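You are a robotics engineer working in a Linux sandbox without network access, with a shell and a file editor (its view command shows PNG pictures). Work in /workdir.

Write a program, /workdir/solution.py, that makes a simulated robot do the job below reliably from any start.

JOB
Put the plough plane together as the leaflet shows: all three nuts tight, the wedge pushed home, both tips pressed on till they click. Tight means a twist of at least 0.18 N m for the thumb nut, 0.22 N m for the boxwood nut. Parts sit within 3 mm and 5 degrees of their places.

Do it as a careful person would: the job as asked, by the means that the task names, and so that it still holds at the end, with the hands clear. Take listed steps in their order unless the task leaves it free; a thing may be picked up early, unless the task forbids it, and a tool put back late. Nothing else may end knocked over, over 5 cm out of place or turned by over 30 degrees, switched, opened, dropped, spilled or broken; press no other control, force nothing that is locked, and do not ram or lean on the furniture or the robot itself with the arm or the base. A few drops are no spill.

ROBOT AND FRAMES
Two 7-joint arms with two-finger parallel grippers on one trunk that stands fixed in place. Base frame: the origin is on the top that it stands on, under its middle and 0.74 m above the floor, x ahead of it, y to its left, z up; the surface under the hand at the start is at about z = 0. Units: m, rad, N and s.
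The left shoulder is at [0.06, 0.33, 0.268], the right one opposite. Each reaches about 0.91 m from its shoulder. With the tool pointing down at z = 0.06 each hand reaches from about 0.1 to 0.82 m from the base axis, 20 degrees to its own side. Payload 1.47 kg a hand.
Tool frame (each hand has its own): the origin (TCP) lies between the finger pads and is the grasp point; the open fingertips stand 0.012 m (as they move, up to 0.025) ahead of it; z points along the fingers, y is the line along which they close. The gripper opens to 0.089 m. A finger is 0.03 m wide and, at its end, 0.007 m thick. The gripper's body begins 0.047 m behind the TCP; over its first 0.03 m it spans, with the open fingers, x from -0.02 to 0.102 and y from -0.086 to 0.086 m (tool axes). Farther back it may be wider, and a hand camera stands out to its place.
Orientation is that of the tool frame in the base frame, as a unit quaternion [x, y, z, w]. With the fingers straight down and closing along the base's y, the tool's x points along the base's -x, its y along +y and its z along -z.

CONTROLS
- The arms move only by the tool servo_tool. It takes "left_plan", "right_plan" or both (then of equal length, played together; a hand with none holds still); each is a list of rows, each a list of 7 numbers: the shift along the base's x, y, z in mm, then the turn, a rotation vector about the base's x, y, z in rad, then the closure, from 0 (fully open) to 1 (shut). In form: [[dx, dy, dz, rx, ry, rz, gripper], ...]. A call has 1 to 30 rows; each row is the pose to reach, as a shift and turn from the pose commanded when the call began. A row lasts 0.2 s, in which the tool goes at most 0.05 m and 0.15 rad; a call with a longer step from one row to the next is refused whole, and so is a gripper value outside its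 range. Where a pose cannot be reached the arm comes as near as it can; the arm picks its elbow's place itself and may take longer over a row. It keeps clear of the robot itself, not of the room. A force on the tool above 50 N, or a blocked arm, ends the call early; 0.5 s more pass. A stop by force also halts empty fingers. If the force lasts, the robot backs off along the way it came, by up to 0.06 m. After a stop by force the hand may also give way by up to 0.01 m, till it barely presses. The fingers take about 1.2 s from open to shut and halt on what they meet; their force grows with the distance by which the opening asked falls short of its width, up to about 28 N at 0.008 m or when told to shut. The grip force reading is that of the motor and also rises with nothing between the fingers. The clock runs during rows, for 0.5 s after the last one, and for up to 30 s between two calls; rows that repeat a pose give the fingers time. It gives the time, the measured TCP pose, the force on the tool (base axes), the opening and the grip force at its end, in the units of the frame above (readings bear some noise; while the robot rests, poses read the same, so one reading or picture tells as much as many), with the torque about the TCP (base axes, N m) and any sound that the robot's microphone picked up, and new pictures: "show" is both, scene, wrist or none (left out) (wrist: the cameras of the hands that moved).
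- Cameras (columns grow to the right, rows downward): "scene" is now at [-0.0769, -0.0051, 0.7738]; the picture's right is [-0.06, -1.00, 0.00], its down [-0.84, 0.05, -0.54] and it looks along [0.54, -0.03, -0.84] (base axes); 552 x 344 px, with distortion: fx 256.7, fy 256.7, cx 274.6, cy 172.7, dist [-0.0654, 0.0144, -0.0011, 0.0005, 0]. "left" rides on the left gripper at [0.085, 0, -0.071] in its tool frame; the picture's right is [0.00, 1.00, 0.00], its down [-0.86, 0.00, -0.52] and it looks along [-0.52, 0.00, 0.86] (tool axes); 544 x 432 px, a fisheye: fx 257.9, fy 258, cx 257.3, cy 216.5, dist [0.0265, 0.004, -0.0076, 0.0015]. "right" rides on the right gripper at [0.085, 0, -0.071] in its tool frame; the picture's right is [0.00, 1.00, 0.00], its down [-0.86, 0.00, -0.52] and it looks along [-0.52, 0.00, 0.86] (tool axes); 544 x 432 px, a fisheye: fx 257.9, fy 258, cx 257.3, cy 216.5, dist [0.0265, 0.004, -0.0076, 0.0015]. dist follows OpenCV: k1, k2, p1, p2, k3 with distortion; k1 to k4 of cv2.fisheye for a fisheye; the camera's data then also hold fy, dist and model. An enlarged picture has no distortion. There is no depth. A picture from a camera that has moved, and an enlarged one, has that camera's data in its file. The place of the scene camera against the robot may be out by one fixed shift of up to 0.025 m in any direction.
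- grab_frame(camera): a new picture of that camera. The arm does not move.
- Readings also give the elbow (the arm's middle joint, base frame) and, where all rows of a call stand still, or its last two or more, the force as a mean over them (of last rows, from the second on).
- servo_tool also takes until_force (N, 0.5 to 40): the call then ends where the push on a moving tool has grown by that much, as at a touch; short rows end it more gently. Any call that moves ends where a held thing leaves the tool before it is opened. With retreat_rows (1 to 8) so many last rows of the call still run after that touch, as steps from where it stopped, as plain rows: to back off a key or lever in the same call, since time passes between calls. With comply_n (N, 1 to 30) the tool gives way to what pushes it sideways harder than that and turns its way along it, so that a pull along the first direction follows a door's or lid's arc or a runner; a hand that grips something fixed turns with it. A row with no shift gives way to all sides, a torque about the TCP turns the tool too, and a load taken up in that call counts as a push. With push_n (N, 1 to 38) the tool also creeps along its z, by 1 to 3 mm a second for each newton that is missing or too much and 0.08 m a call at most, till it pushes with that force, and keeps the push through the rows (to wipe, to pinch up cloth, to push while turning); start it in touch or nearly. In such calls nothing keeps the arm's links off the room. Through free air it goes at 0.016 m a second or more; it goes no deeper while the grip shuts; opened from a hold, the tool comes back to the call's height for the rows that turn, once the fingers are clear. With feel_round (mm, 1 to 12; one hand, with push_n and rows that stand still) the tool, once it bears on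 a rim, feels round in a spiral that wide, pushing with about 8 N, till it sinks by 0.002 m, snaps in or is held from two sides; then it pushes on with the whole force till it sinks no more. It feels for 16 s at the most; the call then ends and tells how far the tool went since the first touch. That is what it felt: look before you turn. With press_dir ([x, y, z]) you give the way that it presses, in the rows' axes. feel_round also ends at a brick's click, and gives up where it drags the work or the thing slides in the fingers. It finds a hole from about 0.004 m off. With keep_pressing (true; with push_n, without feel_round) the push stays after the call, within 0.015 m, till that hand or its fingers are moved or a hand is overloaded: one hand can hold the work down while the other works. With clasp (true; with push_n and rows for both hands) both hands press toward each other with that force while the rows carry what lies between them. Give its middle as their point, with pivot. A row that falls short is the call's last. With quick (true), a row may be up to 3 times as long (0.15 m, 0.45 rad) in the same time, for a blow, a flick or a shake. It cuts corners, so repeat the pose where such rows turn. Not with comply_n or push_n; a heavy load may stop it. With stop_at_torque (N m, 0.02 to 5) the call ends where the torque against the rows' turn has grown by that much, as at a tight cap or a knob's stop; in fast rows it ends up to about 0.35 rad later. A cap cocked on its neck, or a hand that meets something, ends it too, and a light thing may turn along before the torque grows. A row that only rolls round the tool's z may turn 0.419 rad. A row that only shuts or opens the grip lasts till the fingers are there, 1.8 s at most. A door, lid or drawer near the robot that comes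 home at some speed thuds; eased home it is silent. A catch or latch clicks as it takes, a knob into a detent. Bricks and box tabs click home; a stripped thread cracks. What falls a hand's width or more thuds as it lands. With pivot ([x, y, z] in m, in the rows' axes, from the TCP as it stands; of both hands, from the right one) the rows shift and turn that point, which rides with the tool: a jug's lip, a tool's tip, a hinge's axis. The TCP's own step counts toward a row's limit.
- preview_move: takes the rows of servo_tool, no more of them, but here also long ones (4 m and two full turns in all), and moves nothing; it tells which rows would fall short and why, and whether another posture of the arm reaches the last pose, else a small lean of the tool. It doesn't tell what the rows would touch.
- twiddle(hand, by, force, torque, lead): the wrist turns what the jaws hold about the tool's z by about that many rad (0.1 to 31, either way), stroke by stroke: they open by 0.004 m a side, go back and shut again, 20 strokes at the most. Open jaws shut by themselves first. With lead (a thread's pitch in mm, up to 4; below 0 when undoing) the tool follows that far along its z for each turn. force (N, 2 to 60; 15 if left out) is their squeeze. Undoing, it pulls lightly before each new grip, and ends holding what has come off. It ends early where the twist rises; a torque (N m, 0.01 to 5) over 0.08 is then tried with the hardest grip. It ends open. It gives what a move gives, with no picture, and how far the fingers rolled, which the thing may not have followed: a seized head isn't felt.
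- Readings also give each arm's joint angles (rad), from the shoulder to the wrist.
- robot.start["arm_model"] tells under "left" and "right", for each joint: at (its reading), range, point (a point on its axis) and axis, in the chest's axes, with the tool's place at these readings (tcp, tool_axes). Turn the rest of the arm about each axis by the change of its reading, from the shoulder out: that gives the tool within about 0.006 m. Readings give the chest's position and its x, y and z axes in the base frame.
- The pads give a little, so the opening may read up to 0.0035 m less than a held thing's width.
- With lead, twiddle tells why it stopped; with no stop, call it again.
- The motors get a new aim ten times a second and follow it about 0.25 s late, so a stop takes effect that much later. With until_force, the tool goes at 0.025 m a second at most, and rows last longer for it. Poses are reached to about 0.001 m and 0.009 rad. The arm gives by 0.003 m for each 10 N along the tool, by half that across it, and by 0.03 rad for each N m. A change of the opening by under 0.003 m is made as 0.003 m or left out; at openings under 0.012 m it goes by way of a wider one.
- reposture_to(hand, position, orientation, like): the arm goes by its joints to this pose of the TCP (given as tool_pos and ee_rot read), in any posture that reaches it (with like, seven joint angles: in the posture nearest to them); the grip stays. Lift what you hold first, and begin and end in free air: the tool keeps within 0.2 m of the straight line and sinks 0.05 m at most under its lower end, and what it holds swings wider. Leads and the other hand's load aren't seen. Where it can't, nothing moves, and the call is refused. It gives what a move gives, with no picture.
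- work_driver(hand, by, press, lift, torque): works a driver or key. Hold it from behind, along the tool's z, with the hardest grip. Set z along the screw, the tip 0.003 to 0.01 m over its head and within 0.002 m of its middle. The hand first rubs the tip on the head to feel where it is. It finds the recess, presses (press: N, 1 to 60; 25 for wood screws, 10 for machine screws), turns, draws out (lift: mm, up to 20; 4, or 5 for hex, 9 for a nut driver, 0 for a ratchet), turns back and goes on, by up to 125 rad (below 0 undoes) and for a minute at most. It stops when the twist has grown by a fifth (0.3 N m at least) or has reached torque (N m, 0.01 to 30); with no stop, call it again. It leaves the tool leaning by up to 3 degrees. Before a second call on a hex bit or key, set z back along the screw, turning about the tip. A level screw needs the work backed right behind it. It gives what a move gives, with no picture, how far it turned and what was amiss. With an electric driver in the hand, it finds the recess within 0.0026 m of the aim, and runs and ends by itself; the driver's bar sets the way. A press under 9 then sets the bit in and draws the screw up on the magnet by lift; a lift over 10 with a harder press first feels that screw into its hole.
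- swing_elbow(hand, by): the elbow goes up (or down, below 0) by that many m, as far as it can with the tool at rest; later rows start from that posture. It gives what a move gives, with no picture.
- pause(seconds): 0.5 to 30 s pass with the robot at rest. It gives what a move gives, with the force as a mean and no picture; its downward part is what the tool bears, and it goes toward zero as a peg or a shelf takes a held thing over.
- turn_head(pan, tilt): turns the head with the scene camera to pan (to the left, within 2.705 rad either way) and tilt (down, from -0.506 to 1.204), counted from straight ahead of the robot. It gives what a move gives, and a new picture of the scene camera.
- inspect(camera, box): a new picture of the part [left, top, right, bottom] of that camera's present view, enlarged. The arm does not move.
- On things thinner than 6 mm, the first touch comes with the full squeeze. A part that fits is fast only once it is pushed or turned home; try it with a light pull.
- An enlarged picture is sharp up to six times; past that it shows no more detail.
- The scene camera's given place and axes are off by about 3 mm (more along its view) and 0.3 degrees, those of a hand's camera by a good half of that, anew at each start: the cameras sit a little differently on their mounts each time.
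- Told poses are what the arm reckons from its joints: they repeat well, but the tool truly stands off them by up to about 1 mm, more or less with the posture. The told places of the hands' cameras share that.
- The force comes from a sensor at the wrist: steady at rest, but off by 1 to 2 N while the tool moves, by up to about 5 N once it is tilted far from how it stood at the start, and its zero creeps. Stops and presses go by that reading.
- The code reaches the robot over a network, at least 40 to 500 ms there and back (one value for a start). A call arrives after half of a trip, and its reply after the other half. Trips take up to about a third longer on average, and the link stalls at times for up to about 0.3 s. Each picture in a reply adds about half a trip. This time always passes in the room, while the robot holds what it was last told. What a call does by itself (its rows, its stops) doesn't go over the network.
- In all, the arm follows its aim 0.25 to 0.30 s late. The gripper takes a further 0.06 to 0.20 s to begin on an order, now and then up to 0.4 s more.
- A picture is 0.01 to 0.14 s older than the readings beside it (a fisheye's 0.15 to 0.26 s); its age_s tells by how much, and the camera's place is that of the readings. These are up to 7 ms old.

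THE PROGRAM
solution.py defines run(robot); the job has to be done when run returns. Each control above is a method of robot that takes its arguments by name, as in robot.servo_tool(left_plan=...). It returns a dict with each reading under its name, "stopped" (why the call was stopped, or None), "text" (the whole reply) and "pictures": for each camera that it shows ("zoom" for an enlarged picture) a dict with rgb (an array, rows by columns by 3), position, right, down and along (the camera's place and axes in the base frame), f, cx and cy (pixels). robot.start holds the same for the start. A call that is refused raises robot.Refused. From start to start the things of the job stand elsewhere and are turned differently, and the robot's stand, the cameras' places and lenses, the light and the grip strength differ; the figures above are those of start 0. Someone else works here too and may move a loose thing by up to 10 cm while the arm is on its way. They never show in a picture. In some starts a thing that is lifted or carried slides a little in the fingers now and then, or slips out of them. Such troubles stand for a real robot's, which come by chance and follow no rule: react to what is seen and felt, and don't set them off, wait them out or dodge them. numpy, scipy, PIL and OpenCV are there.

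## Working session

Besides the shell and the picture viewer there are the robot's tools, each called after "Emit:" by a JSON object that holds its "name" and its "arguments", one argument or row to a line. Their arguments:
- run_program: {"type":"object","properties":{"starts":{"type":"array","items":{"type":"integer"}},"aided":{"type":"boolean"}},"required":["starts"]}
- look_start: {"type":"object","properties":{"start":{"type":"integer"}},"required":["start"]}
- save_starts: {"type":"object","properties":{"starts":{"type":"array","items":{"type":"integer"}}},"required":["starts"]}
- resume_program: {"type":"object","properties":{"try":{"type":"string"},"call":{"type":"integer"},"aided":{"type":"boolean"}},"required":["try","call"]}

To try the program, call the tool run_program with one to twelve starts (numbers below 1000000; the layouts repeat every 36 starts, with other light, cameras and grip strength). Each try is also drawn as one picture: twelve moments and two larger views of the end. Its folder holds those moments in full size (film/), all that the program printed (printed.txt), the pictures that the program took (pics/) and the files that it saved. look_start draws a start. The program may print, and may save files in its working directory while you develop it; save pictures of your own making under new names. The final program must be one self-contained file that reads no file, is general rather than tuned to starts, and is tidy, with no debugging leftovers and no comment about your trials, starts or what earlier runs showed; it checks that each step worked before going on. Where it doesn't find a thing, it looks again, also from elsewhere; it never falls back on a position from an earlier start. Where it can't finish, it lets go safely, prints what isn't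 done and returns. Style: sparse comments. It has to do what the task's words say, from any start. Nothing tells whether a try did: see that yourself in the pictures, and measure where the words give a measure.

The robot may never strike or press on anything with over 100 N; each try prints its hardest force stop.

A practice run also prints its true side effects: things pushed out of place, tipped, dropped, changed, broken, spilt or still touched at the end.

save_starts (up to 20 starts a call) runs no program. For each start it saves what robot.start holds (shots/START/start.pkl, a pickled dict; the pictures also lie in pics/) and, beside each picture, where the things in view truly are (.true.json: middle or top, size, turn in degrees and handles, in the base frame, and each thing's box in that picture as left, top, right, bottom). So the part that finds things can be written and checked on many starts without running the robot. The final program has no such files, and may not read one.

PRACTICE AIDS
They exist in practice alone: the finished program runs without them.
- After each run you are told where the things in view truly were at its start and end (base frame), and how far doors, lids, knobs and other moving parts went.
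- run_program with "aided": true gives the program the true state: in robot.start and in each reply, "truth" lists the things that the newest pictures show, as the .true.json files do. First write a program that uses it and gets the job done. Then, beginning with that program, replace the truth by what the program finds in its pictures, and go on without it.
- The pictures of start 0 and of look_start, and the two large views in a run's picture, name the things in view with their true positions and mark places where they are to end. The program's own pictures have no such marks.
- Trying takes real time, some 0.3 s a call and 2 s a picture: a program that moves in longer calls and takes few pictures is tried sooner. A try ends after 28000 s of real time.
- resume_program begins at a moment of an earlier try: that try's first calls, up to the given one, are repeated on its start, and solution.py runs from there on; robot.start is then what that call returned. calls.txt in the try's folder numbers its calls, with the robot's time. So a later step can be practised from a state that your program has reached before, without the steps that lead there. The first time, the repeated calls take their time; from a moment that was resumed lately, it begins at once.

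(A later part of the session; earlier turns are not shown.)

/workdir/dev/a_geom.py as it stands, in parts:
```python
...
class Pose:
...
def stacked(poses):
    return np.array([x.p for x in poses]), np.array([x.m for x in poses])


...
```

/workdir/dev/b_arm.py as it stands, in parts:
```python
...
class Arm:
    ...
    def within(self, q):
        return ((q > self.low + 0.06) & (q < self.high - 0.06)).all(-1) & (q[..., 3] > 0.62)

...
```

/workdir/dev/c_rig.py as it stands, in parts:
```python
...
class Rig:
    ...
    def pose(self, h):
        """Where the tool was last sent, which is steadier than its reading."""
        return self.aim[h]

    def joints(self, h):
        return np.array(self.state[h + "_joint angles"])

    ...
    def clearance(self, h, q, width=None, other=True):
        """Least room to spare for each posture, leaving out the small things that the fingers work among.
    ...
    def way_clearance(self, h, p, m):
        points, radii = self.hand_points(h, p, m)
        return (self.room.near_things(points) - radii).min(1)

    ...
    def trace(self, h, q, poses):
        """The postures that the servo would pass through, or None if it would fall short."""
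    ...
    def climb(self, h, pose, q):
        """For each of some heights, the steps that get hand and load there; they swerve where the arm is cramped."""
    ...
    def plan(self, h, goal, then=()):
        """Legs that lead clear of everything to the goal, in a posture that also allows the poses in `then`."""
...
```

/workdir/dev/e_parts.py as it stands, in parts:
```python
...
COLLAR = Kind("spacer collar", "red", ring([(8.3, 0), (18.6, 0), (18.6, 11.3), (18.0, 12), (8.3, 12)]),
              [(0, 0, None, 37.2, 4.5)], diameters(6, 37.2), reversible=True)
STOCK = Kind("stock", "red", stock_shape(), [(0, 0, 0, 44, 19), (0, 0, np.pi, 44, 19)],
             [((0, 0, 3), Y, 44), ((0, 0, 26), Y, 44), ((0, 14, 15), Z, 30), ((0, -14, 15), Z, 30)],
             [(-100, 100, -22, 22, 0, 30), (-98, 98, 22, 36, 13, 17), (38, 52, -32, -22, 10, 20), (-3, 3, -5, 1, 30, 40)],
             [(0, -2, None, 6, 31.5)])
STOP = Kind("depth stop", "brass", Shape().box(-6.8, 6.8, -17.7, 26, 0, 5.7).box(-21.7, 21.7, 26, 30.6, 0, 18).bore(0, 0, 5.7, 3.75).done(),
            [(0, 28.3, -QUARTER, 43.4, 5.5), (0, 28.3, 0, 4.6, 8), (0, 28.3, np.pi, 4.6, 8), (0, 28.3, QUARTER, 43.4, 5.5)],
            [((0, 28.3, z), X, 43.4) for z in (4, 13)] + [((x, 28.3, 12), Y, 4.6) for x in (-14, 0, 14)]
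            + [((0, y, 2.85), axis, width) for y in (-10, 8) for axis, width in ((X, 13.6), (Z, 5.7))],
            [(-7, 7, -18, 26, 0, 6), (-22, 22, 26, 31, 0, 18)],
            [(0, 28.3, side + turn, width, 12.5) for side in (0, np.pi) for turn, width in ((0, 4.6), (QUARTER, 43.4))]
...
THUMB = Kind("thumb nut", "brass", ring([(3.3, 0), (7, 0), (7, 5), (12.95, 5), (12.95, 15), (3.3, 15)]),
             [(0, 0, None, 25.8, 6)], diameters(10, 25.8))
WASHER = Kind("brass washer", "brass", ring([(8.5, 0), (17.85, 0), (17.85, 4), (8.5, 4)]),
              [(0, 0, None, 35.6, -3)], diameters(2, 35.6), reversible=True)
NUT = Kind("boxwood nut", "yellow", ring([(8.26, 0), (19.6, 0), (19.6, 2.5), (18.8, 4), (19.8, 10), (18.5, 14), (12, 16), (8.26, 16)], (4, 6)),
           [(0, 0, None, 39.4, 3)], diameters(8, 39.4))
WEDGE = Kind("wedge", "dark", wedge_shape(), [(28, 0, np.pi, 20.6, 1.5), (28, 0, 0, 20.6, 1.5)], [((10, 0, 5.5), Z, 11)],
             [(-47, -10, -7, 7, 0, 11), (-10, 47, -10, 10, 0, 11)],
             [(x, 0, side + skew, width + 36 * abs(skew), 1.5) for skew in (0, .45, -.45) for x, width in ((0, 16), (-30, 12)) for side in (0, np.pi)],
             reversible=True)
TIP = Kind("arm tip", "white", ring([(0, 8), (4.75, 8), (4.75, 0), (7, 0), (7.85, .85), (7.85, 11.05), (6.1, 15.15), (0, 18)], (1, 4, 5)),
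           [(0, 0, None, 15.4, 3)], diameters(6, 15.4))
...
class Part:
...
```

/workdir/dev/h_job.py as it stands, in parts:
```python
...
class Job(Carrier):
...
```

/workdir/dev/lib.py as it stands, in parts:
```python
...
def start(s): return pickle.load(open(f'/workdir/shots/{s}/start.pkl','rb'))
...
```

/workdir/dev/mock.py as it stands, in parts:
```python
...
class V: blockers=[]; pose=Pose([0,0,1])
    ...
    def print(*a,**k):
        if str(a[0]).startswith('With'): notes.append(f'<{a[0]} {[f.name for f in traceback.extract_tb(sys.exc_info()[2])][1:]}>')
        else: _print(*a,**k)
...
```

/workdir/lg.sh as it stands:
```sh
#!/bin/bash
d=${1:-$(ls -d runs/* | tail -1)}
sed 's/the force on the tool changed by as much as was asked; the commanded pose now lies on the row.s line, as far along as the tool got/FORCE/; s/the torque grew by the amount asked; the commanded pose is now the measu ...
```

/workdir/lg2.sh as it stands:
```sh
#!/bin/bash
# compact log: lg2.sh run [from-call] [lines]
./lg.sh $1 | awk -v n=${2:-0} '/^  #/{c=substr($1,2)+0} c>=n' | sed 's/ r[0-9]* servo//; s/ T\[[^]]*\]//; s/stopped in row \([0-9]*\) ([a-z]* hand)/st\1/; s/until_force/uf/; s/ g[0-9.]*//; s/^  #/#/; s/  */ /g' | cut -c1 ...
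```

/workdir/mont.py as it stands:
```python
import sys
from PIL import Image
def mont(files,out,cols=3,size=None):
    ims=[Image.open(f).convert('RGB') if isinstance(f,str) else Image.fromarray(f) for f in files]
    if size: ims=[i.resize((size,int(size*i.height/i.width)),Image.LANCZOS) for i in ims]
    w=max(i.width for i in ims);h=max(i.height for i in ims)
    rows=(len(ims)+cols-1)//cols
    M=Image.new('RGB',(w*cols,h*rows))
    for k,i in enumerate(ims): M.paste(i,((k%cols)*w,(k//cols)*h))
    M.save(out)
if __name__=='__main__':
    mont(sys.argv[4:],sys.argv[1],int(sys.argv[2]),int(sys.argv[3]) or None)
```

Emit:
{"name": "run_program", "arguments": {
  "starts": [180,181,183,185,186,187],
  "aided": true
}}

```text
start 180: the program ran to its end; ended at 2093 s after 475 calls; force stops 0; side effects: none; picture: runs/041_start180/film.png
truly, at the start (base frame, m): plough stock middle [0.263, -0.154, 0.02], turned 114.0 degrees; wedge middle [0.143, 0.099, 0.006], turned 92.0 degrees; depth stop middle [0.709, 0.167, 0.009], turned -152.0 degrees; spacer collar middle [0.521, -0.037, 0.006], turned -166.0 degrees; brass washer middle [0.695, -0.035, 0.019], turned 0.0 degrees; spacer collar middle [0.48, -0.15, 0.006], turned -21.0 degrees; brass washer middle [0.75, -0.035, 0.019], turned 0.0 degrees; thumb nut middle [0.793, -0.181, 0.008], turned 29.0 degrees; boxwood nut middle [0.631, -0.142, 0.008], turned 112.0 degrees; arm tip middle [0.605, 0.191, 0.009], turned 164.0 degrees; boxwood nut middle [0.67, 0.168, 0.008], turned 92.0 degrees; plough fence middle [0.5, 0.056, 0.061], turned 0.0 degrees; leaflet middle [0.596, 0.364, 0.133], turned 3.0 degrees
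truly, at the end (base frame, m): plough stock middle [0.499, 0.035, 0.07], turned 0.0 degrees; wedge middle [0.143, 0.099, 0.006], turned 92.0 degrees; depth stop middle [0.586, 0.259, 0.022], turned -133.0 degrees; spacer collar middle [0.44, 0.035, 0.044], turned 129.0 degrees; brass washer middle [0.695, -0.035, 0.019], turned 0.0 degrees; spacer collar middle [0.559, 0.035, 0.044], turned -21.0 degrees; brass washer middle [0.75, -0.035, 0.019], turned 0.0 degrees; thumb nut middle [0.793, -0.181, 0.008], turned 29.0 degrees; boxwood nut middle [0.631, -0.142, 0.008], turned 112.0 degrees; arm tip middle [0.605, 0.191, 0.009], turned 164.0 degrees; boxwood nut middle [0.67, 0.168, 0.008], turned 92.0 degrees; arm tip middle [0.63, 0.105, 0.009], turned 80.0 degrees; leaflet middle [0.596, 0.364, 0.133], turned 3.0 degrees
PLAN {3: 0.8718942988250925, 2: 0.7499694441147507, 4: 0.7310846605254699}
DROP at fence frame [-0.05 -0.05  0.18]
With the stock: the part slipped out of the fingers.
DROP at fence frame [0.02 0.03 0.18]
With the depth stop: the part slipped out of the fingers.
With the depth stop: the depth stop is not where it was.
With the depth stop: the depth stop was not caught by the fingers.
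With the depth stop: the depth stop was not caught by the fingers.
With the depth stop: the depth stop is not where it was.
With the depth stop: the depth stop is not where it was.
With the depth stop: the depth stop is not where it was.
With the depth stop: the depth stop is not where it was.
With the depth stop: the depth stop is not where it was.
With the depth stop: the depth stop is not where it was.
With the depth stop: the depth stop is not where it was.
With the depth stop: the right arm has no clear way.
With the depth stop: the right arm has no clear way.
With the depth stop: the right arm has no clear way.
Stopped: the depth stop could not be fitted. Not done: depth stop, thumb nut, brass washer, brass washer, boxwood nut, boxwood nut, wedge, arm tip, arm tip.

start 181: the program ran to its end; ended at 1073 s after 592 calls; force stops 0; side effects: none; picture: runs/041_start181/film.png
truly, at the start (base frame, m): plough stock middle [0.301, 0.102, 0.02], turned 106.0 degrees; wedge middle [0.384, -0.094, 0.006], turned 62.0 degrees; depth stop middle [0.679, -0.074, 0.015], turned -129.0 degrees; spacer collar middle [0.554, -0.058, 0.006], turned 138.0 degrees; brass washer middle [0.695, -0.035, 0.019], turned 0.0 degrees; spacer collar middle [0.291, -0.198, 0.006], turned -130.0 degrees; brass washer middle [0.75, -0.035, 0.019], turned 0.0 degrees; thumb nut middle [0.569, 0.161, 0.008], turned -22.0 degrees; boxwood nut middle [0.82, 0.17, 0.008], turned 123.0 degrees; arm tip middle [0.729, -0.181, 0.009], turned -129.0 degrees; boxwood nut middle [0.642, 0.037, 0.008], turned 174.0 degrees; arm tip middle [0.505, 0.158, 0.009], turned 123.0 degrees; leaflet middle [0.422, 0.35, 0.133], turned 0.0 degrees; plough fence middle [0.5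, 0.056, 0.061], turned 0.0 degrees
truly, at the end (base frame, m): plough stock middle [0.5, 0.035, 0.07], turned 0.0 degrees; wedge middle [0.384, -0.094, 0.006], turned 62.0 degrees; depth stop middle [0.5, 0.037, 0.086], turned 0.0 degrees; spacer collar middle [0.44, 0.035, 0.044], turned 153.0 degrees; brass washer middle [0.44, 0.035, 0.082], turned 15.0 degrees; spacer collar middle [0.56, 0.035, 0.044], turned -129.0 degrees; brass washer middle [0.56, 0.036, 0.101], turned -5.0 degrees; thumb nut middle [0.5, 0.031, 0.09], turned 33.0 degrees; boxwood nut middle [0.82, 0.17, 0.008], turned 123.0 degrees; arm tip middle [0.729, -0.181, 0.009], turned -129.0 degrees; boxwood nut middle [0.642, 0.037, 0.008], turned 174.0 degrees; arm tip middle [0.505, 0.158, 0.009], turned 123.0 degrees; leaflet middle [0.422, 0.35, 0.133], turned 0.0 degrees
PLAN {6: 0.8711969799120008, 9: 0.7830411083659625, 2: 0.6572781834483116}
DROP at fence frame [-0.06  0.03  0.17]
With the stock: the part slipped out of the fingers.
DROP at fence frame [ 0.06 -0.00  0.18]
With the brass washer: the part slipped out of the fingers.
With the brass washer: the brass washer lies where no hand can get at it.
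Could not look there: the right arm has no clear way.
With the brass washer: the brass washer lies where no hand can get at it.
Could not look there: the right arm has no clear way.
With the brass washer: the brass washer lies where no hand can get at it.
Could not look there: the right arm has no clear way.
With the brass washer: the brass washer is not where it was.
With the brass washer: the brass washer lies where no hand can get at it.
Could not look there: the right arm has no clear way.
With the brass washer: the brass washer lies where no hand can get at it.
With the brass washer: the brass washer lies where no hand can get at it.
With the brass washer: the brass washer lies where no hand can get at it.
Could not look there: the right arm has no clear way.
With the brass washer: the brass washer lies where no hand can get at it.
Could not look there: the right arm has no clear way.
With the brass washer: the brass washer lies where no hand can get at it.
Could not look there: the right arm has no clear way.
With the brass washer: the brass washer is not where it was.
With the brass washer: the brass washer is not where it was.
With the brass washer: the brass washer is not where it was.
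Stopped: the brass washer could not be fitted. Not done: brass washer, boxwood nut, boxwood nut, wedge, arm tip, arm tip.

start 183: the program ran to its end; ended at 817 s after 345 calls; force stops 0; side effects: none; picture: runs/041_start183/film.png
truly, at the start (base frame, m): plough stock middle [0.58, 0.176, 0.02], turned 151.0 degrees; wedge middle [0.798, 0.046, 0.006], turned 160.0 degrees; depth stop middle [0.129, -0.066, 0.009], turned -15.0 degrees; spacer collar middle [0.628, 0.022, 0.006], turned -104.0 degrees; brass washer middle [0.255, 0.035, 0.019], turned -180.0 degrees; spacer collar middle [0.779, -0.185, 0.006], turned -48.0 degrees; brass washer middle [0.2, 0.035, 0.019], turned 180.0 degrees; thumb nut middle [0.272, -0.203, 0.008], turned 148.0 degrees; boxwood nut middle [0.273, -0.106, 0.008], turned 38.0 degrees; arm tip middle [0.398, -0.214, 0.009], turned -27.0 degrees; boxwood nut middle [0.246, 0.223, 0.008], turned -9.0 degrees; arm tip middle [0.412, 0.041, 0.009], turned -157.0 degrees; plough fence middle [0.45, -0.056, 0.061], turned 180.0 degrees; leaflet middle [0.398, -0.367, 0.133], turned -178.0 degrees
truly, at the end (base frame, m): plough stock middle [0.449, -0.035, 0.07], turned -180.0 degrees; wedge middle [0.424, -0.015, 0.065], turned -50.0 degrees; depth stop middle [0.449, -0.037, 0.086], turned -180.0 degrees; spacer collar middle [0.51, -0.035, 0.044], turned -117.0 degrees; brass washer middle [0.509, -0.035, 0.082], turned -165.0 degrees; spacer collar middle [0.389, -0.035, 0.044], turned -18.0 degrees; brass washer middle [0.389, -0.035, 0.082], turned -163.0 degrees; thumb nut middle [0.449, -0.031, 0.09], turned -66.0 degrees; boxwood nut middle [0.509, -0.035, 0.092], turned -106.0 degrees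; arm tip middle [0.389, -0.035, 0.113], turned -42.0 degrees; boxwood nut middle [0.389, -0.035, 0.092], turned 98.0 degrees; arm tip middle [0.509, -0.035, 0.113], turned 98.0 degrees; leaflet middle [0.398, -0.367, 0.133], turned -178.0 degrees
PLAN {3: 0.3538242672434575, 9: 0.8507880596671561, 7: 0.7111750390809612}
DROP at fence frame [0.22 0.02 0.12]
With the depth stop: the part slipped out of the fingers.
DROP at fence frame [-0.00  0.03  0.16]
With the boxwood nut: the part slipped out of the fingers.
DROP at fence frame [ 0.10 -0.11  0.19]
With the wedge: the part slipped out of the fingers.
The plough plane is assembled.

start 185: the program ran to its end; ended at 297 s after 126 calls; force stops 0; side effects: none; picture: runs/041_start185/film.png
truly, at the start (base frame, m): plough stock middle [0.772, 0.188, 0.02], turned 23.0 degrees; wedge middle [0.742, -0.068, 0.006], turned -72.0 degrees; depth stop middle [0.324, -0.09, 0.009], turned 53.0 degrees; spacer collar middle [0.725, -0.201, 0.006], turned -35.0 degrees; brass washer middle [0.305, 0.035, 0.019], turned -180.0 degrees; spacer collar middle [0.577, 0.164, 0.006], turned -139.0 degrees; brass washer middle [0.25, 0.035, 0.019], turned 180.0 degrees; thumb nut middle [0.211, -0.082, 0.008], turned -69.0 degrees; boxwood nut middle [0.385, -0.198, 0.008], turned 64.0 degrees; arm tip middle [0.283, 0.099, 0.009], turned 7.0 degrees; boxwood nut middle [0.421, 0.102, 0.008], turned 120.0 degrees; arm tip middle [0.553, -0.13, 0.009], turned -59.0 degrees; plough fence middle [0.5, -0.056, 0.061], turned 180.0 degrees; leaflet middle [0.424, -0.366, 0.133], turned -177.0 degrees
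truly, at the end (base frame, m): plough stock middle [0.499, -0.035, 0.07], turned 179.0 degrees; wedge middle [0.742, -0.068, 0.006], turned -72.0 degrees; depth stop middle [0.499, -0.037, 0.086], turned 179.0 degrees; spacer collar middle [0.44, -0.034, 0.044], turned -4.0 degrees; brass washer middle [0.305, 0.035, 0.019], turned -180.0 degrees; spacer collar middle [0.56, -0.035, 0.044], turned -154.0 degrees; brass washer middle [0.25, 0.035, 0.019], turned 180.0 degrees; thumb nut middle [0.289, -0.095, 0.008], turned 149.0 degrees; boxwood nut middle [0.385, -0.198, 0.008], turned 64.0 degrees; arm tip middle [0.283, 0.099, 0.009], turned 7.0 degrees; boxwood nut middle [0.421, 0.102, 0.008], turned 120.0 degrees; arm tip middle [0.553, -0.13, 0.009], turned -59.0 degrees; plough fence middle [0.499, -0.056, 0.061], turned 180.0 degrees; leaflet middle [0.424, -0.366, 0.133], turned -177.0 degrees
PLAN {7: 0.8181670507835818, 4: 0.3907276673492144, 11: 0.6692608003620824}
DROP at fence frame [0.19 0.03 0.12]
With the thumb nut: the part slipped out of the fingers.
With the thumb nut: the thumb nut is not where it was.
Could not look there: the left arm has no clear way.
Could not look there: the left arm has no clear way.
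Could not look there: the left arm has no clear way.
Could not look there: the left arm has no clear way.
Could not look there: the left arm has no clear way.
Could not look there: the left arm has no clear way.
Could not look there: the left arm has no clear way.
Could not look there: the left arm has no clear way.
Could not look there: the left arm has no clear way.
Could not look there: the left arm has no clear way.
Could not look there: the left arm has no clear way.
Could not look there: the left arm has no clear way.
Could not look there: the left arm has no clear way.
Could not look there: the left arm has no clear way.
Could not look there: the left arm has no clear way.
Could not look there: the left arm has no clear way.
Could not look there: the left arm has no clear way.
Could not look there: the left arm has no clear way.
Could not look there: the left arm has no clear way.
Could not look there: the left arm has no clear way.
Could not look there: the left arm has no clear way.
Stopped: no thumb nut is to be seen. Not done: thumb nut, brass washer, brass washer, boxwood nut, boxwood nut, wedge, arm tip, arm tip.
While moving clear: the left arm has no clear way.

start 186: the program ran to its end; ended at 1150 s after 476 calls; force stops 0; side effects: none; picture: runs/041_start186/film.png
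truly, at the start (base frame, m): plough stock middle [0.854, 0.125, 0.02], turned 80.0 degrees; wedge middle [0.652, 0.028, 0.006], turned -123.0 degrees; depth stop middle [0.342, -0.151, 0.009], turned -138.0 degrees; spacer collar middle [0.404, 0.025, 0.006], turned -73.0 degrees; brass washer middle [0.305, 0.035, 0.019], turned -180.0 degrees; spacer collar middle [0.718, -0.091, 0.006], turned 130.0 degrees; brass washer middle [0.25, 0.035, 0.019], turned -180.0 degrees; thumb nut middle [0.178, -0.093, 0.008], turned 17.0 degrees; boxwood nut middle [0.315, -0.066, 0.008], turned 177.0 degrees; arm tip middle [0.222, -0.204, 0.009], turned 63.0 degrees; boxwood nut middle [0.132, 0.072, 0.008], turned -83.0 degrees; arm tip middle [0.389, 0.088, 0.009], turned 83.0 degrees; plough fence middle [0.5, -0.056, 0.061], turned -180.0 degrees; leaflet middle [0.554, -0.352, 0.133], turned -174.0 degrees
truly, at the end (base frame, m): plough stock middle [0.5, -0.036, 0.07], turned -180.0 degrees; wedge middle [0.475, -0.015, 0.065], turned -50.0 degrees; depth stop middle [0.5, -0.038, 0.086], turned 180.0 degrees; spacer collar middle [0.56, -0.036, 0.044], turned -11.0 degrees; brass washer middle [0.44, -0.036, 0.082], turned -5.0 degrees; brass washer middle [0.56, -0.036, 0.082], turned -147.0 degrees; thumb nut middle [0.5, -0.032, 0.09], turned -166.0 degrees; boxwood nut middle [0.56, -0.035, 0.092], turned -3.0 degrees; arm tip middle [0.498, 0.144, 0.009], turned 31.0 degrees; boxwood nut middle [0.44, -0.036, 0.092], turned 6.0 degrees; arm tip middle [0.56, -0.035, 0.113], turned 83.0 degrees; leaflet middle [0.554, -0.352, 0.133], turned -174.0 degrees
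PLAN {5: 0.48796465405994105, 9: 0.40961971306117073, 11: 0.8374671802791793}
With the brass washer: the part slipped out of the fingers.
With the boxwood nut: the boxwood nut is not where it was.
DROP at fence frame [-0.07 -0.10  0.17]
With the wedge: the part slipped out of the fingers.
DROP at fence frame [0.09 0.02 0.15]
With the arm tip: the part slipped out of the fingers.
With the arm tip: the arm tip lies where no hand can get at it.
With the arm tip: the arm tip lies where no hand can get at it.
With the arm tip: the arm tip lies where no hand can get at it.
With the arm tip: the arm tip lies where no hand can get at it.
With the arm tip: the arm tip lies where no hand can get at it.
With the arm tip: the arm tip lies where no hand can get at it.
With the arm tip: no hand can get at the arm tip.
With the arm tip: the arm tip lies where no hand can get at it.
With the arm tip: the arm tip does not go in.
With the arm tip: the arm tip does not go in.
With the arm tip: no hand can get at the arm tip.
Stopped: the arm tip could not be fitted. Not done: arm tip.

start 187: the program ran to its end; ended at 906 s after 397 calls; force stops 0; side effects: none; picture: runs/041_start187/film.png
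truly, at the start (base frame, m): plough stock middle [0.738, 0.075, 0.02], turned 178.0 degrees; wedge middle [0.491, 0.099, 0.006], turned -74.0 degrees; depth stop middle [0.2, -0.095, 0.009], turned -113.0 degrees; spacer collar middle [0.613, -0.043, 0.006], turned 104.0 degrees; brass washer middle [0.255, 0.035, 0.019], turned -180.0 degrees; spacer collar middle [0.575, -0.158, 0.006], turned 78.0 degrees; brass washer middle [0.2, 0.035, 0.019], turned -180.0 degrees; thumb nut middle [0.177, -0.233, 0.008], turned -84.0 degrees; boxwood nut middle [0.324, 0.061, 0.008], turned -72.0 degrees; arm tip middle [0.265, -0.08, 0.009], turned 67.0 degrees; boxwood nut middle [0.229, -0.154, 0.008], turned 166.0 degrees; arm tip middle [0.361, -0.206, 0.009], turned 99.0 degrees; leaflet middle [0.39, -0.371, 0.133], turned 178.0 degrees; plough fence middle [0.45, -0.056, 0.061], turned -180.0 degrees
truly, at the end (base frame, m): plough stock middle [0.451, -0.036, 0.07], turned -180.0 degrees; wedge middle [0.426, -0.015, 0.065], turned -50.0 degrees; depth stop middle [0.451, -0.038, 0.086], turned -180.0 degrees; spacer collar middle [0.391, -0.035, 0.044], turned -90.0 degrees; brass washer middle [0.51, -0.036, 0.082], turned -67.0 degrees; spacer collar middle [0.511, -0.036, 0.044], turned 48.0 degrees; brass washer middle [0.391, -0.036, 0.082], turned -165.0 degrees; thumb nut middle [0.451, -0.031, 0.09], turned 69.0 degrees; boxwood nut middle [0.511, -0.035, 0.092], turned 64.0 degrees; arm tip middle [0.511, -0.035, 0.113], turned 82.0 degrees; boxwood nut middle [0.391, -0.035, 0.092], turned -23.0 degrees; arm tip middle [0.391, -0.035, 0.113], turned 84.0 degrees; leaflet middle [0.39, -0.371, 0.133], turned 178.0 degrees
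PLAN {1: 0.47486332691930117, 0: 0.35392883474964293, 5: 0.5008511194496511}
DROP at fence frame [-0.17  0.01  0.09]
With the spacer collar: the part slipped out of the fingers.
With the spacer collar: the spacer collar is not where it was.
DROP at fence frame [-0.10  0.10  0.15]
With the spacer collar: the part slipped out of the fingers.
With the thumb nut: the part slipped out of the fingers.
DROP at fence frame [ 0.12 -0.05  0.18]
With the brass washer: the part slipped out of the fingers.
With the brass washer: the brass washer was not caught by the fingers.
With the brass washer: the brass washer was not caught by the fingers.
With the brass washer: the brass washer was not caught by the fingers.
With the brass washer: the brass washer was not caught by the fingers.
With the brass washer: the brass washer was not caught by the fingers.
The plough plane is assembled.
```

```bash
cd /workdir && grep -n "DROP" runs/041_start185/log.txt; C=210 ./lg2.sh runs/041_start185 95 60; ls runs/041_start185 | grep -v "^v" | head -50
```

```text
115:DROP at [ 0.31 -0.06  0.12] fence frame [0.19 0.03 0.12]
#96 t217.7 left=6 uf=6 p[0.2771,-0.1051,0.027] F[0.5,1.5,-0.9] w0.0339
#97 t219.1 left=1 p[0.2768,-0.1052,0.0273] F[-0.7,0.9,-0.8] w0.0259
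 TRUTH new thumb nut [290.00 -64.00 40.00] yaw 8.0 tilt 100
#98 t229.6 left=15 p[0.3046,-0.0738,0.053] F[-0.2,-0.1,-0.1] w0.0259
 TRUTH new thumb nut [289.00 -65.00 16.00] yaw 8.0 tilt 100
#99 t231.9 left=7 uf=4 p[0.3044,-0.0741,0.0291] F[0.1,0.0,1.4] w0.0259 st7: FORCE
#100 t233.2 left=1 p[0.3044,-0.0741,0.0291] F[0.3,-0.1,0.5] w0.0518
#101 t234.4 left=3 p[0.3226,-0.0851,0.029] F[0.1,-0.3,0.6] w0.0518
#102 t235.4 left=2 p[0.3325,-0.091,0.0731] F[0.1,-0.1,0.6] w0.0518
#103 t239.6 left=3 p[0.3322,-0.0914,0.173] F[0.1,0.2,0.1] w0.0518
#104 t241.6 r605 repos like=[1.045,-0.016,0.0,2.143,-0.0,1.014,1.045] p[0.289,-0.0642,0.2002] F[0.0,0.4,-0.1] w0.0518
noticed brass washer [304.73 36.00 17.00] 0.00; brass washer [249.87 36.03 17.00] 0.00; wedge [744.17 -65.56 -0.00] 0.88; boxwood nut [ 385.00 -196.92 0.00] 0.79; boxwood nut [420.29 104.02 0.00] 0.78; arm tip 
== pick thumb nut [ 0.45 -0.04 0.10] []
#109 t259.7 left=15 p[0.448,-0.0757,0.1601] F[0.2,0.1,0.0] w0.0518
#110 t261.0 left=1 p[0.448,-0.0757,0.1601] F[0.1,0.1,0.1] w0.0339
 lie False 0.0 0.0 -18.0
 lie False 92.41 0.07 4.52
 lie True 102.73 0.09 5.73
look thumb nut [ 8.68 -4.60 -0.00] 1.65 0.04 tilt 92.41 [thumb truth-seen [-168.25 -12.27 -86.35] tilt 90]
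FAILED the thumb nut is not where it was ['pick:1820', 'take:1644', 'close_look:1592', 'lose:1580']
#112 t266.2 left=15 p[0.4503,-0.0489,0.1999] F[0.2,0.2,-0.6] w0.0339
noticed brass washer [304.73 36.00 17.00] 0.00; brass washer [249.87 36.03 17.00] 0.00; wedge [744.17 -65.56 -0.00] 0.88; boxwood nut [ 385.00 -196.92 0.00] 0.79; boxwood nut [420.29 104.02 0.00] 0.78; arm tip 
== pick thumb nut [ 0.30 -0.07 0.01] []
#117 t276.8 left=22 p[0.3146,-0.0525,0.118] F[-0.1,0.4,-0.8] w0.0339
#118 t279.0 left=8 p[0.2724,-0.0547,0.0728] F[-0.2,0.9,-1.2] w0.0339
 lie False 0.0 0.27 -0.0
 lie False 90.01 0.66 -0.0
 lie False 0.0 0.27 0.0
 lie False 0.0 0.25 -0.0
 lie False 0.0 0.16 -0.0
 lie False 90.01 0.66 -0.0
 lie False 90.01 0.14 -0.0
 lie False 90.01 0.31 0.0
 lie False 179.94 0.22 0.0
 lie False 179.94 0.17 0.0
 lie False 179.94 0.12 -0.0
 lie False 40.07 0.4 -0.0
 lie False 40.07 0.39 0.0
 lie False 40.07 0.26 -0.0
look thumb nut [ 0.58 0.11 -0.00] 1.05 0.63 tilt 90.01 [thumb truth-seen [-0.99 -0.60 0.01] tilt 90]
#120 t283.9 left=6 uf=6 p[0.283,-0.0596,0.0291] F[0.0,0.5,-0.9] w0.0339
 TRUTH new thumb nut [292.00 -65.00 13.00] yaw -130.0 tilt 90
#121 t285.3 left=1 p[0.2828,-0.0597,0.0292] F[0.3,0.5,0.1] w0.0256
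#122 t290.5 left=18 p[0.301,-0.1018,0.0532] F[0.1,-0.6,0.9] w0.0256
 TRUTH new thumb nut [288.00 -94.00 14.00] yaw 150.0 tilt 9
#123 t292.6 left=7 uf=4 p[0.3005,-0.1016,0.0273] F[0.1,1.2,3.6] w0.0256
 TRUTH new thumb nut [289.00 -95.00 8.00] yaw 149.0 tilt 0
#124 t294.0 left=1 p[0.3006,-0.1019,0.0262] F[0.6,-0.4,0.9] w0.0515
#125 t295.7 left=5 p[0.329,-0.1182,0.027] F[0.2,-1.0,0.7] w0.0518 left hand out of reach, approached as far as the arm can: row 5 (row 5: the arm is stretched; short by 0.003 m and 0.0 rad)
#126 t296.5 left=2 p[0.329,-0.1175,0.0292] F[0.4,-0.6,0.8] w0.0518 left hand out of reach, approached as far as the arm can: row 1 (row 1: the arm is stretched; short by 0.02 m and 0.0 rad)
via
via
via
via
via
via
via
via
via
via
calls.txt
ck0.pkl
ck1.pkl
ck2.pkl
ck3.pkl
ck4.pkl
film
film.png
log.txt
noway126.pkl
o020_look.jpg
o025_bring.jpg
o031_gap.jpg
o038_look.jpg
o042_bring.jpg
o048_gap.jpg
o052_look.jpg
o057_bring.jpg
o063_gap.jpg
o066_look.jpg
o070_bring.jpg
o079_gap.jpg
o082_look.jpg
o095_look.jpg
o111_look.jpg
o119_look.jpg
pics
printed.txt
solution.py
```

```bash
cd /workdir && cat > /tmp/nw.py <<'E'
PIECES=('a_geom','b_arm','d_shape','e_parts','c_rig','f_find','g_plan','h_job')
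exec(open('/workdir/dev/lib.py').read())
K={k.name:k for k in (COLLAR,STOCK,STOP,THUMB,WASHER,NUT,WEDGE,TIP)}
def noway(f):
    d=pickle.load(open(f,'rb')); n=int(f.split('start')[1].split('/')[0])%36
    class Rb: pass
    rb=Rb(); rb.start={**start(n),**d['state']}; job=Job(rb); R=job.room
    R.fence,R.rack,R.leaflet=[None if x is None else Pose(*x) for x in d['room']]
    for n,p,m,held,fitted in d['parts']:
        R.parts.append(Part(K[n],Pose(p,m))); R.parts[-1].held,R.parts[-1].fitted=held,fitted
    job.rig.load=d['load']
    return job,d['h'],[(Pose(*g),[Pose(*x) for x in then]) for g,then in d['options']]
if __name__=='__main__':
  for f in sys.argv[1:]:
    job,h,options=noway(f); rig=job.rig; q=rig.joints(h); arm=rig.arms[h]
    print(f,h,'q',q,'within',arm.within(q),'clear',rig.clearance(h,q),'way',rig.way_clearance(h,*stacked([rig.pose(h)])),'p',rig.pose(h).p,'tilt',rig.pose(h).tilt,'goal',options[0][0].p,options[0][0].tilt,len(options))
    print('   limits',arm.low,arm.high)
    for hh,rise in rig.climb(h,rig.pose(h),q).items():
        t=rig.trace(h,q,rise); print('   ',hh,len(rise),rise[-1].p,None if t is None else (t[-1],rig.clearance(h,t).min()))
    t=time.time(); print('   plan',[bool(rig.plan(h,*o)) for o in options[:3]],time.time()-t)
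E
python3 /tmp/nw.py runs/041_start185/noway126.pkl $(ls runs/041_start180/noway*.pkl | head -3) $(ls runs/041_start181/noway*.pkl | head -2); ls runs/041*/noway*
```

```text
runs/041_start185/noway126.pkl left q [ 0.82  1.48  0.34  0.35  0.03  2.16 -2.67] within False clear [0.07] way [0.] p [ 0.33 -0.12  0.03] tilt 0.901623157874489 goal [0.33 0.52 0.44] 0.0 14
   limits [-3.05 -2.02 -3.05 -0.05 -3.05 -1.66 -3.05] [3.05 2.06 3.05 3.16 3.05 3.11 3.05]
    0.05 3 [ 0.3  -0.12  0.09] None
    0.14 7 [ 0.3  -0.12  0.17] None
    0.22 11 [ 0.3  -0.12  0.25] None
    0.3 15 [ 0.3  -0.12  0.33] None
   plan [False, False, False] 1.4631192684173584
runs/041_start180/noway474.pkl right q [-2.48 -1.05 -0.47  2.81 -0.42  1.35 -0.54] within True clear [0.05] way [0.17] p [-0.16 -0.35  0.2 ] tilt 0.004002082291497581 goal [-0.16 -0.13  0.08] 0.5504017171574712 56
   limits [-3.05 -2.02 -3.05 -0.05 -3.05 -1.66 -3.05] [3.05 2.06 3.05 3.16 3.05 3.11 3.05]
    0.05 1 [-0.16 -0.35  0.2 ] (array([-2.48, -1.06, -0.47,  2.82, -0.42,  1.35, -0.54]), np.float64(0.053455107303361137))
    0.14 1 [-0.16 -0.35  0.2 ] (array([-2.48, -1.06, -0.47,  2.82, -0.42,  1.35, -0.54]), np.float64(0.053455107303361137))
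    0.22 3 [-0.16 -0.35  0.26] (array([-2.45, -1.05, -0.4 ,  2.65, -0.35,  1.5 , -0.54]), np.float64(0.05345825630599509))
    0.3 7 [-0.16 -0.35  0.34] (array([-2.42, -0.98, -0.34,  2.4 , -0.28,  1.69, -0.55]), np.float64(0.05345733209574515))
   plan [False, False, False] 12.433385610580444
runs/041_start180/noway474.pkl
runs/041_start185/noway126.pklls: cannot access 'runs/041_start181/noway*.pkl': No such file or directory
```

```bash
cd /workdir && grep -v "^ *lie\|^  #" runs/041_start180/log.txt | sed -n '/DROP/,$p' | sed 's/^noticed.*; \(depth stop[^;]*;\).*missing/noticed \1 missing/; s/^noticed.*; missing/noticed missing/' | cut -c1-200 | head -90
```

```text
DROP at [ 0.45 -0.02  0.18] fence frame [-0.05 -0.05  0.18]
    TRUTH new plough stock [436.00 -23.00  29.00] yaw 0.0 tilt 33
FAILED the part slipped out of the fingers ['slide_on:1954', '_bring:2335', 'bring:1871', 'go:1470', 'travel:1039', '_follow:2326', 'grip:866', 'servo:841', 'check_hold:846']
noticed missing []
== pick stock [ 0.43 -0.01  0.01] [(np.float64(0.09), 'right', (0, 0)), (np.float64(0.38), 'right', (0.15, 0))]
look stock [  0.95 -16.79  26.06] -179.78 0.79 tilt 150.31 [stock truth-seen [-1.23  0.86 -9.20] tilt 33]
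look stock [-0.00 -0.05 -0.00] 0.0 0.79 tilt 150.31 [stock truth-seen [-1.23  0.90 -9.17] tilt 33]
    TRUTH new plough stock [ 526.00 -208.00   54.00] yaw -29.0 tilt 32
    TRUTH new plough stock [ 527.00 -208.00   29.00] yaw -29.0 tilt 32
    TRUTH new plough stock [ 532.00 -199.00   20.00] yaw -29.0 tilt 0
noticed missing []
== pick stock [ 0.53 -0.20 -0.00] [(np.float64(0.13), 'right', (0, 0)), (np.float64(0.43), 'right', (0.15, 0))]
look stock [ 0.23 -0.07  0.00] -0.2 0.86 tilt 0.0 [stock truth-seen [1.02 1.63 0.00] tilt 0]
held [-0.08  0.44 -0.67] -0.19 0.82 free [-0.10 -0.07  0.02] [-0.18 -0.36 -0.03] 0.81
target [0.00 0.00 0.00] 0.0 0.0
  z-free [0.00 0.00 0.00] 0.0
feel 0 in by 7.0
lift 0.0 short by [ 1.20  0.34 -1.01]
target [ 0.43 -0.44 -0.00] -0.16 0.69
  z-free [ 0.05  0.27 -1.56] 0.75
gap stock [ 0.00 -0.09 -0.44] 0.78 [stock truth-seen [1.05 0.48 0.43] tilt 0] 
checkpoint 3 after call 91
== pick depth stop [ 0.71  0.17 -0.00] [(np.float64(1.33), 'left', (0, 0)), (np.float64(1.41), 'left', (0, 0))]
calib left [-0.40  1.26  1.69] 0.97
look depth stop [1.05 0.69 0.00] -0.41 0.83 tilt 0.0 [depth truth-seen [-0.06 -0.65 -0.00] tilt 0]
DROP at [0.52 0.07 0.18] fence frame [0.02 0.03 0.18]
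    TRUTH new depth stop [586.00 259.00  22.00] yaw -133.0 tilt 38
FAILED the part slipped out of the fingers ['slide_on:1954', '_bring:2335', 'bring:1871', 'go:1470', 'travel:1039', '_follow:2326', 'grip:866', 'servo:841', 'check_hold:846']
noticed missing ['depth stop']
noticed missing ['depth stop']
noticed missing ['depth stop']
noticed missing ['depth stop']
noticed missing []
== pick depth stop [-0.18 -0.36  0.01] []
look depth stop [25.39  5.66  0.00] -158.84 0.44 tilt 89.99 [depth truth-seen [-275.71 -784.72 -512.19] tilt 38]
FAILED the depth stop is not where it was ['pick:1820', 'take:1644', 'close_look:1592', 'lose:1580']
noticed missing []
== pick depth stop [-0.13 -0.42  0.03] []
look depth stop [  1.93 -13.12 -18.45] -107.67 0.57 tilt 89.98 [depth truth-seen [ 216.20 -611.00  743.35] tilt 38]
look depth stop [ 2.08 -5.99 -0.00] 0.75 0.6 tilt 89.98 [depth truth-seen [ 214.97 -607.42  750.09] tilt 38]
FAILED the depth stop was not caught by the fingers ['pick:1820', 'take:1657', 'lose:1580']
noticed missing ['depth stop']
noticed missing ['depth stop']
noticed missing ['depth stop']
noticed missing ['depth stop']
noticed missing []
== pick depth stop [-0.18 -0.36  0.01] []
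look depth stop [0.87 0.06 0.00] 35.95 0.67 tilt 89.99 [depth truth-seen [208.12 634.34 714.92] tilt 38]
look depth stop [ 4.22 19.44 -0.00] 0.12 0.64 tilt 89.99 [depth truth-seen [201.28 614.25 713.47] tilt 38]
look depth stop [ 2.83  7.10 -0.00] 0.26 0.63 tilt 89.99 [depth truth-seen [197.89 604.31 714.01] tilt 38]
FAILED the depth stop was not caught by the fingers ['pick:1820', 'take:1657', 'lose:1580']
noticed missing ['depth stop']
noticed missing ['depth stop']
noticed missing ['depth stop']
noticed missing ['depth stop']
noticed missing []
== pick depth stop [-0.18 -0.36  0.01] []
look depth stop [-0.53 -5.39  0.00] 36.24 0.48 tilt 89.99 [depth truth-seen [211.19 643.35 712.86] tilt 38]
look depth stop [10.12  8.11 -0.00] 144.51 0.44 tilt 89.98 [depth truth-seen [ 217.88 -615.93  728.15] tilt 38]
FAILED the depth stop is not where it was ['pick:1820', 'take:1644', 'close_look:1592', 'lose:1580']
noticed missing ['depth stop']
noticed missing ['depth stop']
noticed missing ['depth stop']
noticed missing ['depth stop']
noticed missing ['depth stop']
noticed missing []
== pick depth stop [0.60 0.24 0.03] []
look depth stop [ 0.02 -3.46 -0.00] -4.02 0.4 tilt 89.99 [depth truth-seen [ 2.00  2.16 17.30] tilt 38]
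FAILED the depth stop is not where it was ['pick:1820', 'take:1644', 'close_look:1592', 'lose:1580']
noticed missing ['depth stop']
noticed missing ['depth stop']
noticed missing ['depth stop']
noticed missing ['depth stop']
noticed missing []
== pick depth stop [-0.18 -0.37  0.01] []
look depth stop [-0.01  7.33  0.00] 35.94 0.69 tilt 89.99 [depth truth-seen [208.33 634.95 714.50] tilt 38]
look depth stop [ 7.54 -2.83 18.45] -104.87 0.46 tilt 89.99 [depth truth-seen [-625.67    2.30  751.68] tilt 38]
look depth stop [ 19.46  11.44 -18.45] 73.12 0.44 tilt 89.98 [depth truth-seen [-180.36  554.04 -770.63] tilt 38]
FAILED the depth stop is not where it was ['pick:1820', 'take:1644', 'close_look:1592', 'lose:1580']
noticed missing ['depth stop']
noticed missing ['depth stop']
noticed missing ['depth stop']
noticed missing ['depth stop']
noticed missing ['depth stop']
noticed missing []
== pick depth stop [0.60 0.24 0.03] []
look depth stop [4.64 8.24 0.00] -0.07 0.54 tilt 89.99 [depth truth-seen [-7.89  2.16 12.37] tilt 38]
look depth stop [ 5.24 -1.13 -0.00] 2.17 0.38 tilt 89.99 [depth truth-seen [-9.66  2.16 17.35] tilt 38]
FAILED the depth stop is not where it was ['pick:1820', 'take:1644', 'close_look:1592', 'lose:1580']
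noticed missing ['depth stop']
```

```bash
cd /workdir && ls runs/041_start180/o*look.jpg | tr '\n' ' '; grep -n "truth-seen \[ *-\?[0-9]\.\|FAILED" runs/041_start180/log.txt | grep -n "look depth" | cut -c1-100; grep -B12 "look depth stop \[ 0.02 -3.46" runs/041_start180/log.txt | grep "^  #" | cut -c1-80
```

```text
runs/041_start180/o020_look.jpg runs/041_start180/o033_look.jpg runs/041_start180/o051_look.jpg runs/041_start180/o064_look.jpg runs/041_start180/o066_look.jpg runs/041_start180/o081_look.jpg runs/041_start180/o097_look.jpg runs/041_start180/o149_look.jpg runs/041_start180/o156_look.jpg runs/041_start180/o158_look.jpg runs/041_start180/o206_look.jpg runs/041_start180/o208_look.jpg runs/041_start180/o210_look.jpg runs/041_start180/o257_look.jpg runs/041_start180/o259_look.jpg runs/041_start180/o307_look.jpg runs/041_start180/o350_look.jpg runs/041_start180/o352_look.jpg runs/041_start180/o354_look.jpg runs/041_start180/o403_look.jpg runs/041_start180/o406_look.jpg runs/041_start180/o449_look.jpg runs/041_start180/o459_look.jpg runs/041_start180/o467_look.jpg runs/041_start180/o469_look.jpg 11:168:look depth stop [1.05 0.69 0.00] -0.41 0.83 tilt 0.0 [depth truth-seen [-0.06 -0.65 -0.00] ti
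17:471:look depth stop [ 0.02 -3.46 -0.00] -4.02 0.4 tilt 89.99 [depth truth-seen [ 2.00  2.16 17.30
20:600:look depth stop [4.64 8.24 0.00] -0.07 0.54 tilt 89.99 [depth truth-seen [-7.89  2.16 12.37] 
21:626:look depth stop [ 5.24 -1.13 -0.00] 2.17 0.38 tilt 89.99 [depth truth-seen [-9.66  2.16 17.35
```

```bash
cd /workdir && python3 -c "
from mont import mont
d='runs/041_start180/'
mont([d+f'o{n}_look.jpg' for n in (149,156,206,307,403,406)],'/tmp/m.jpg',3,450)"
```

```text
(no output)
```

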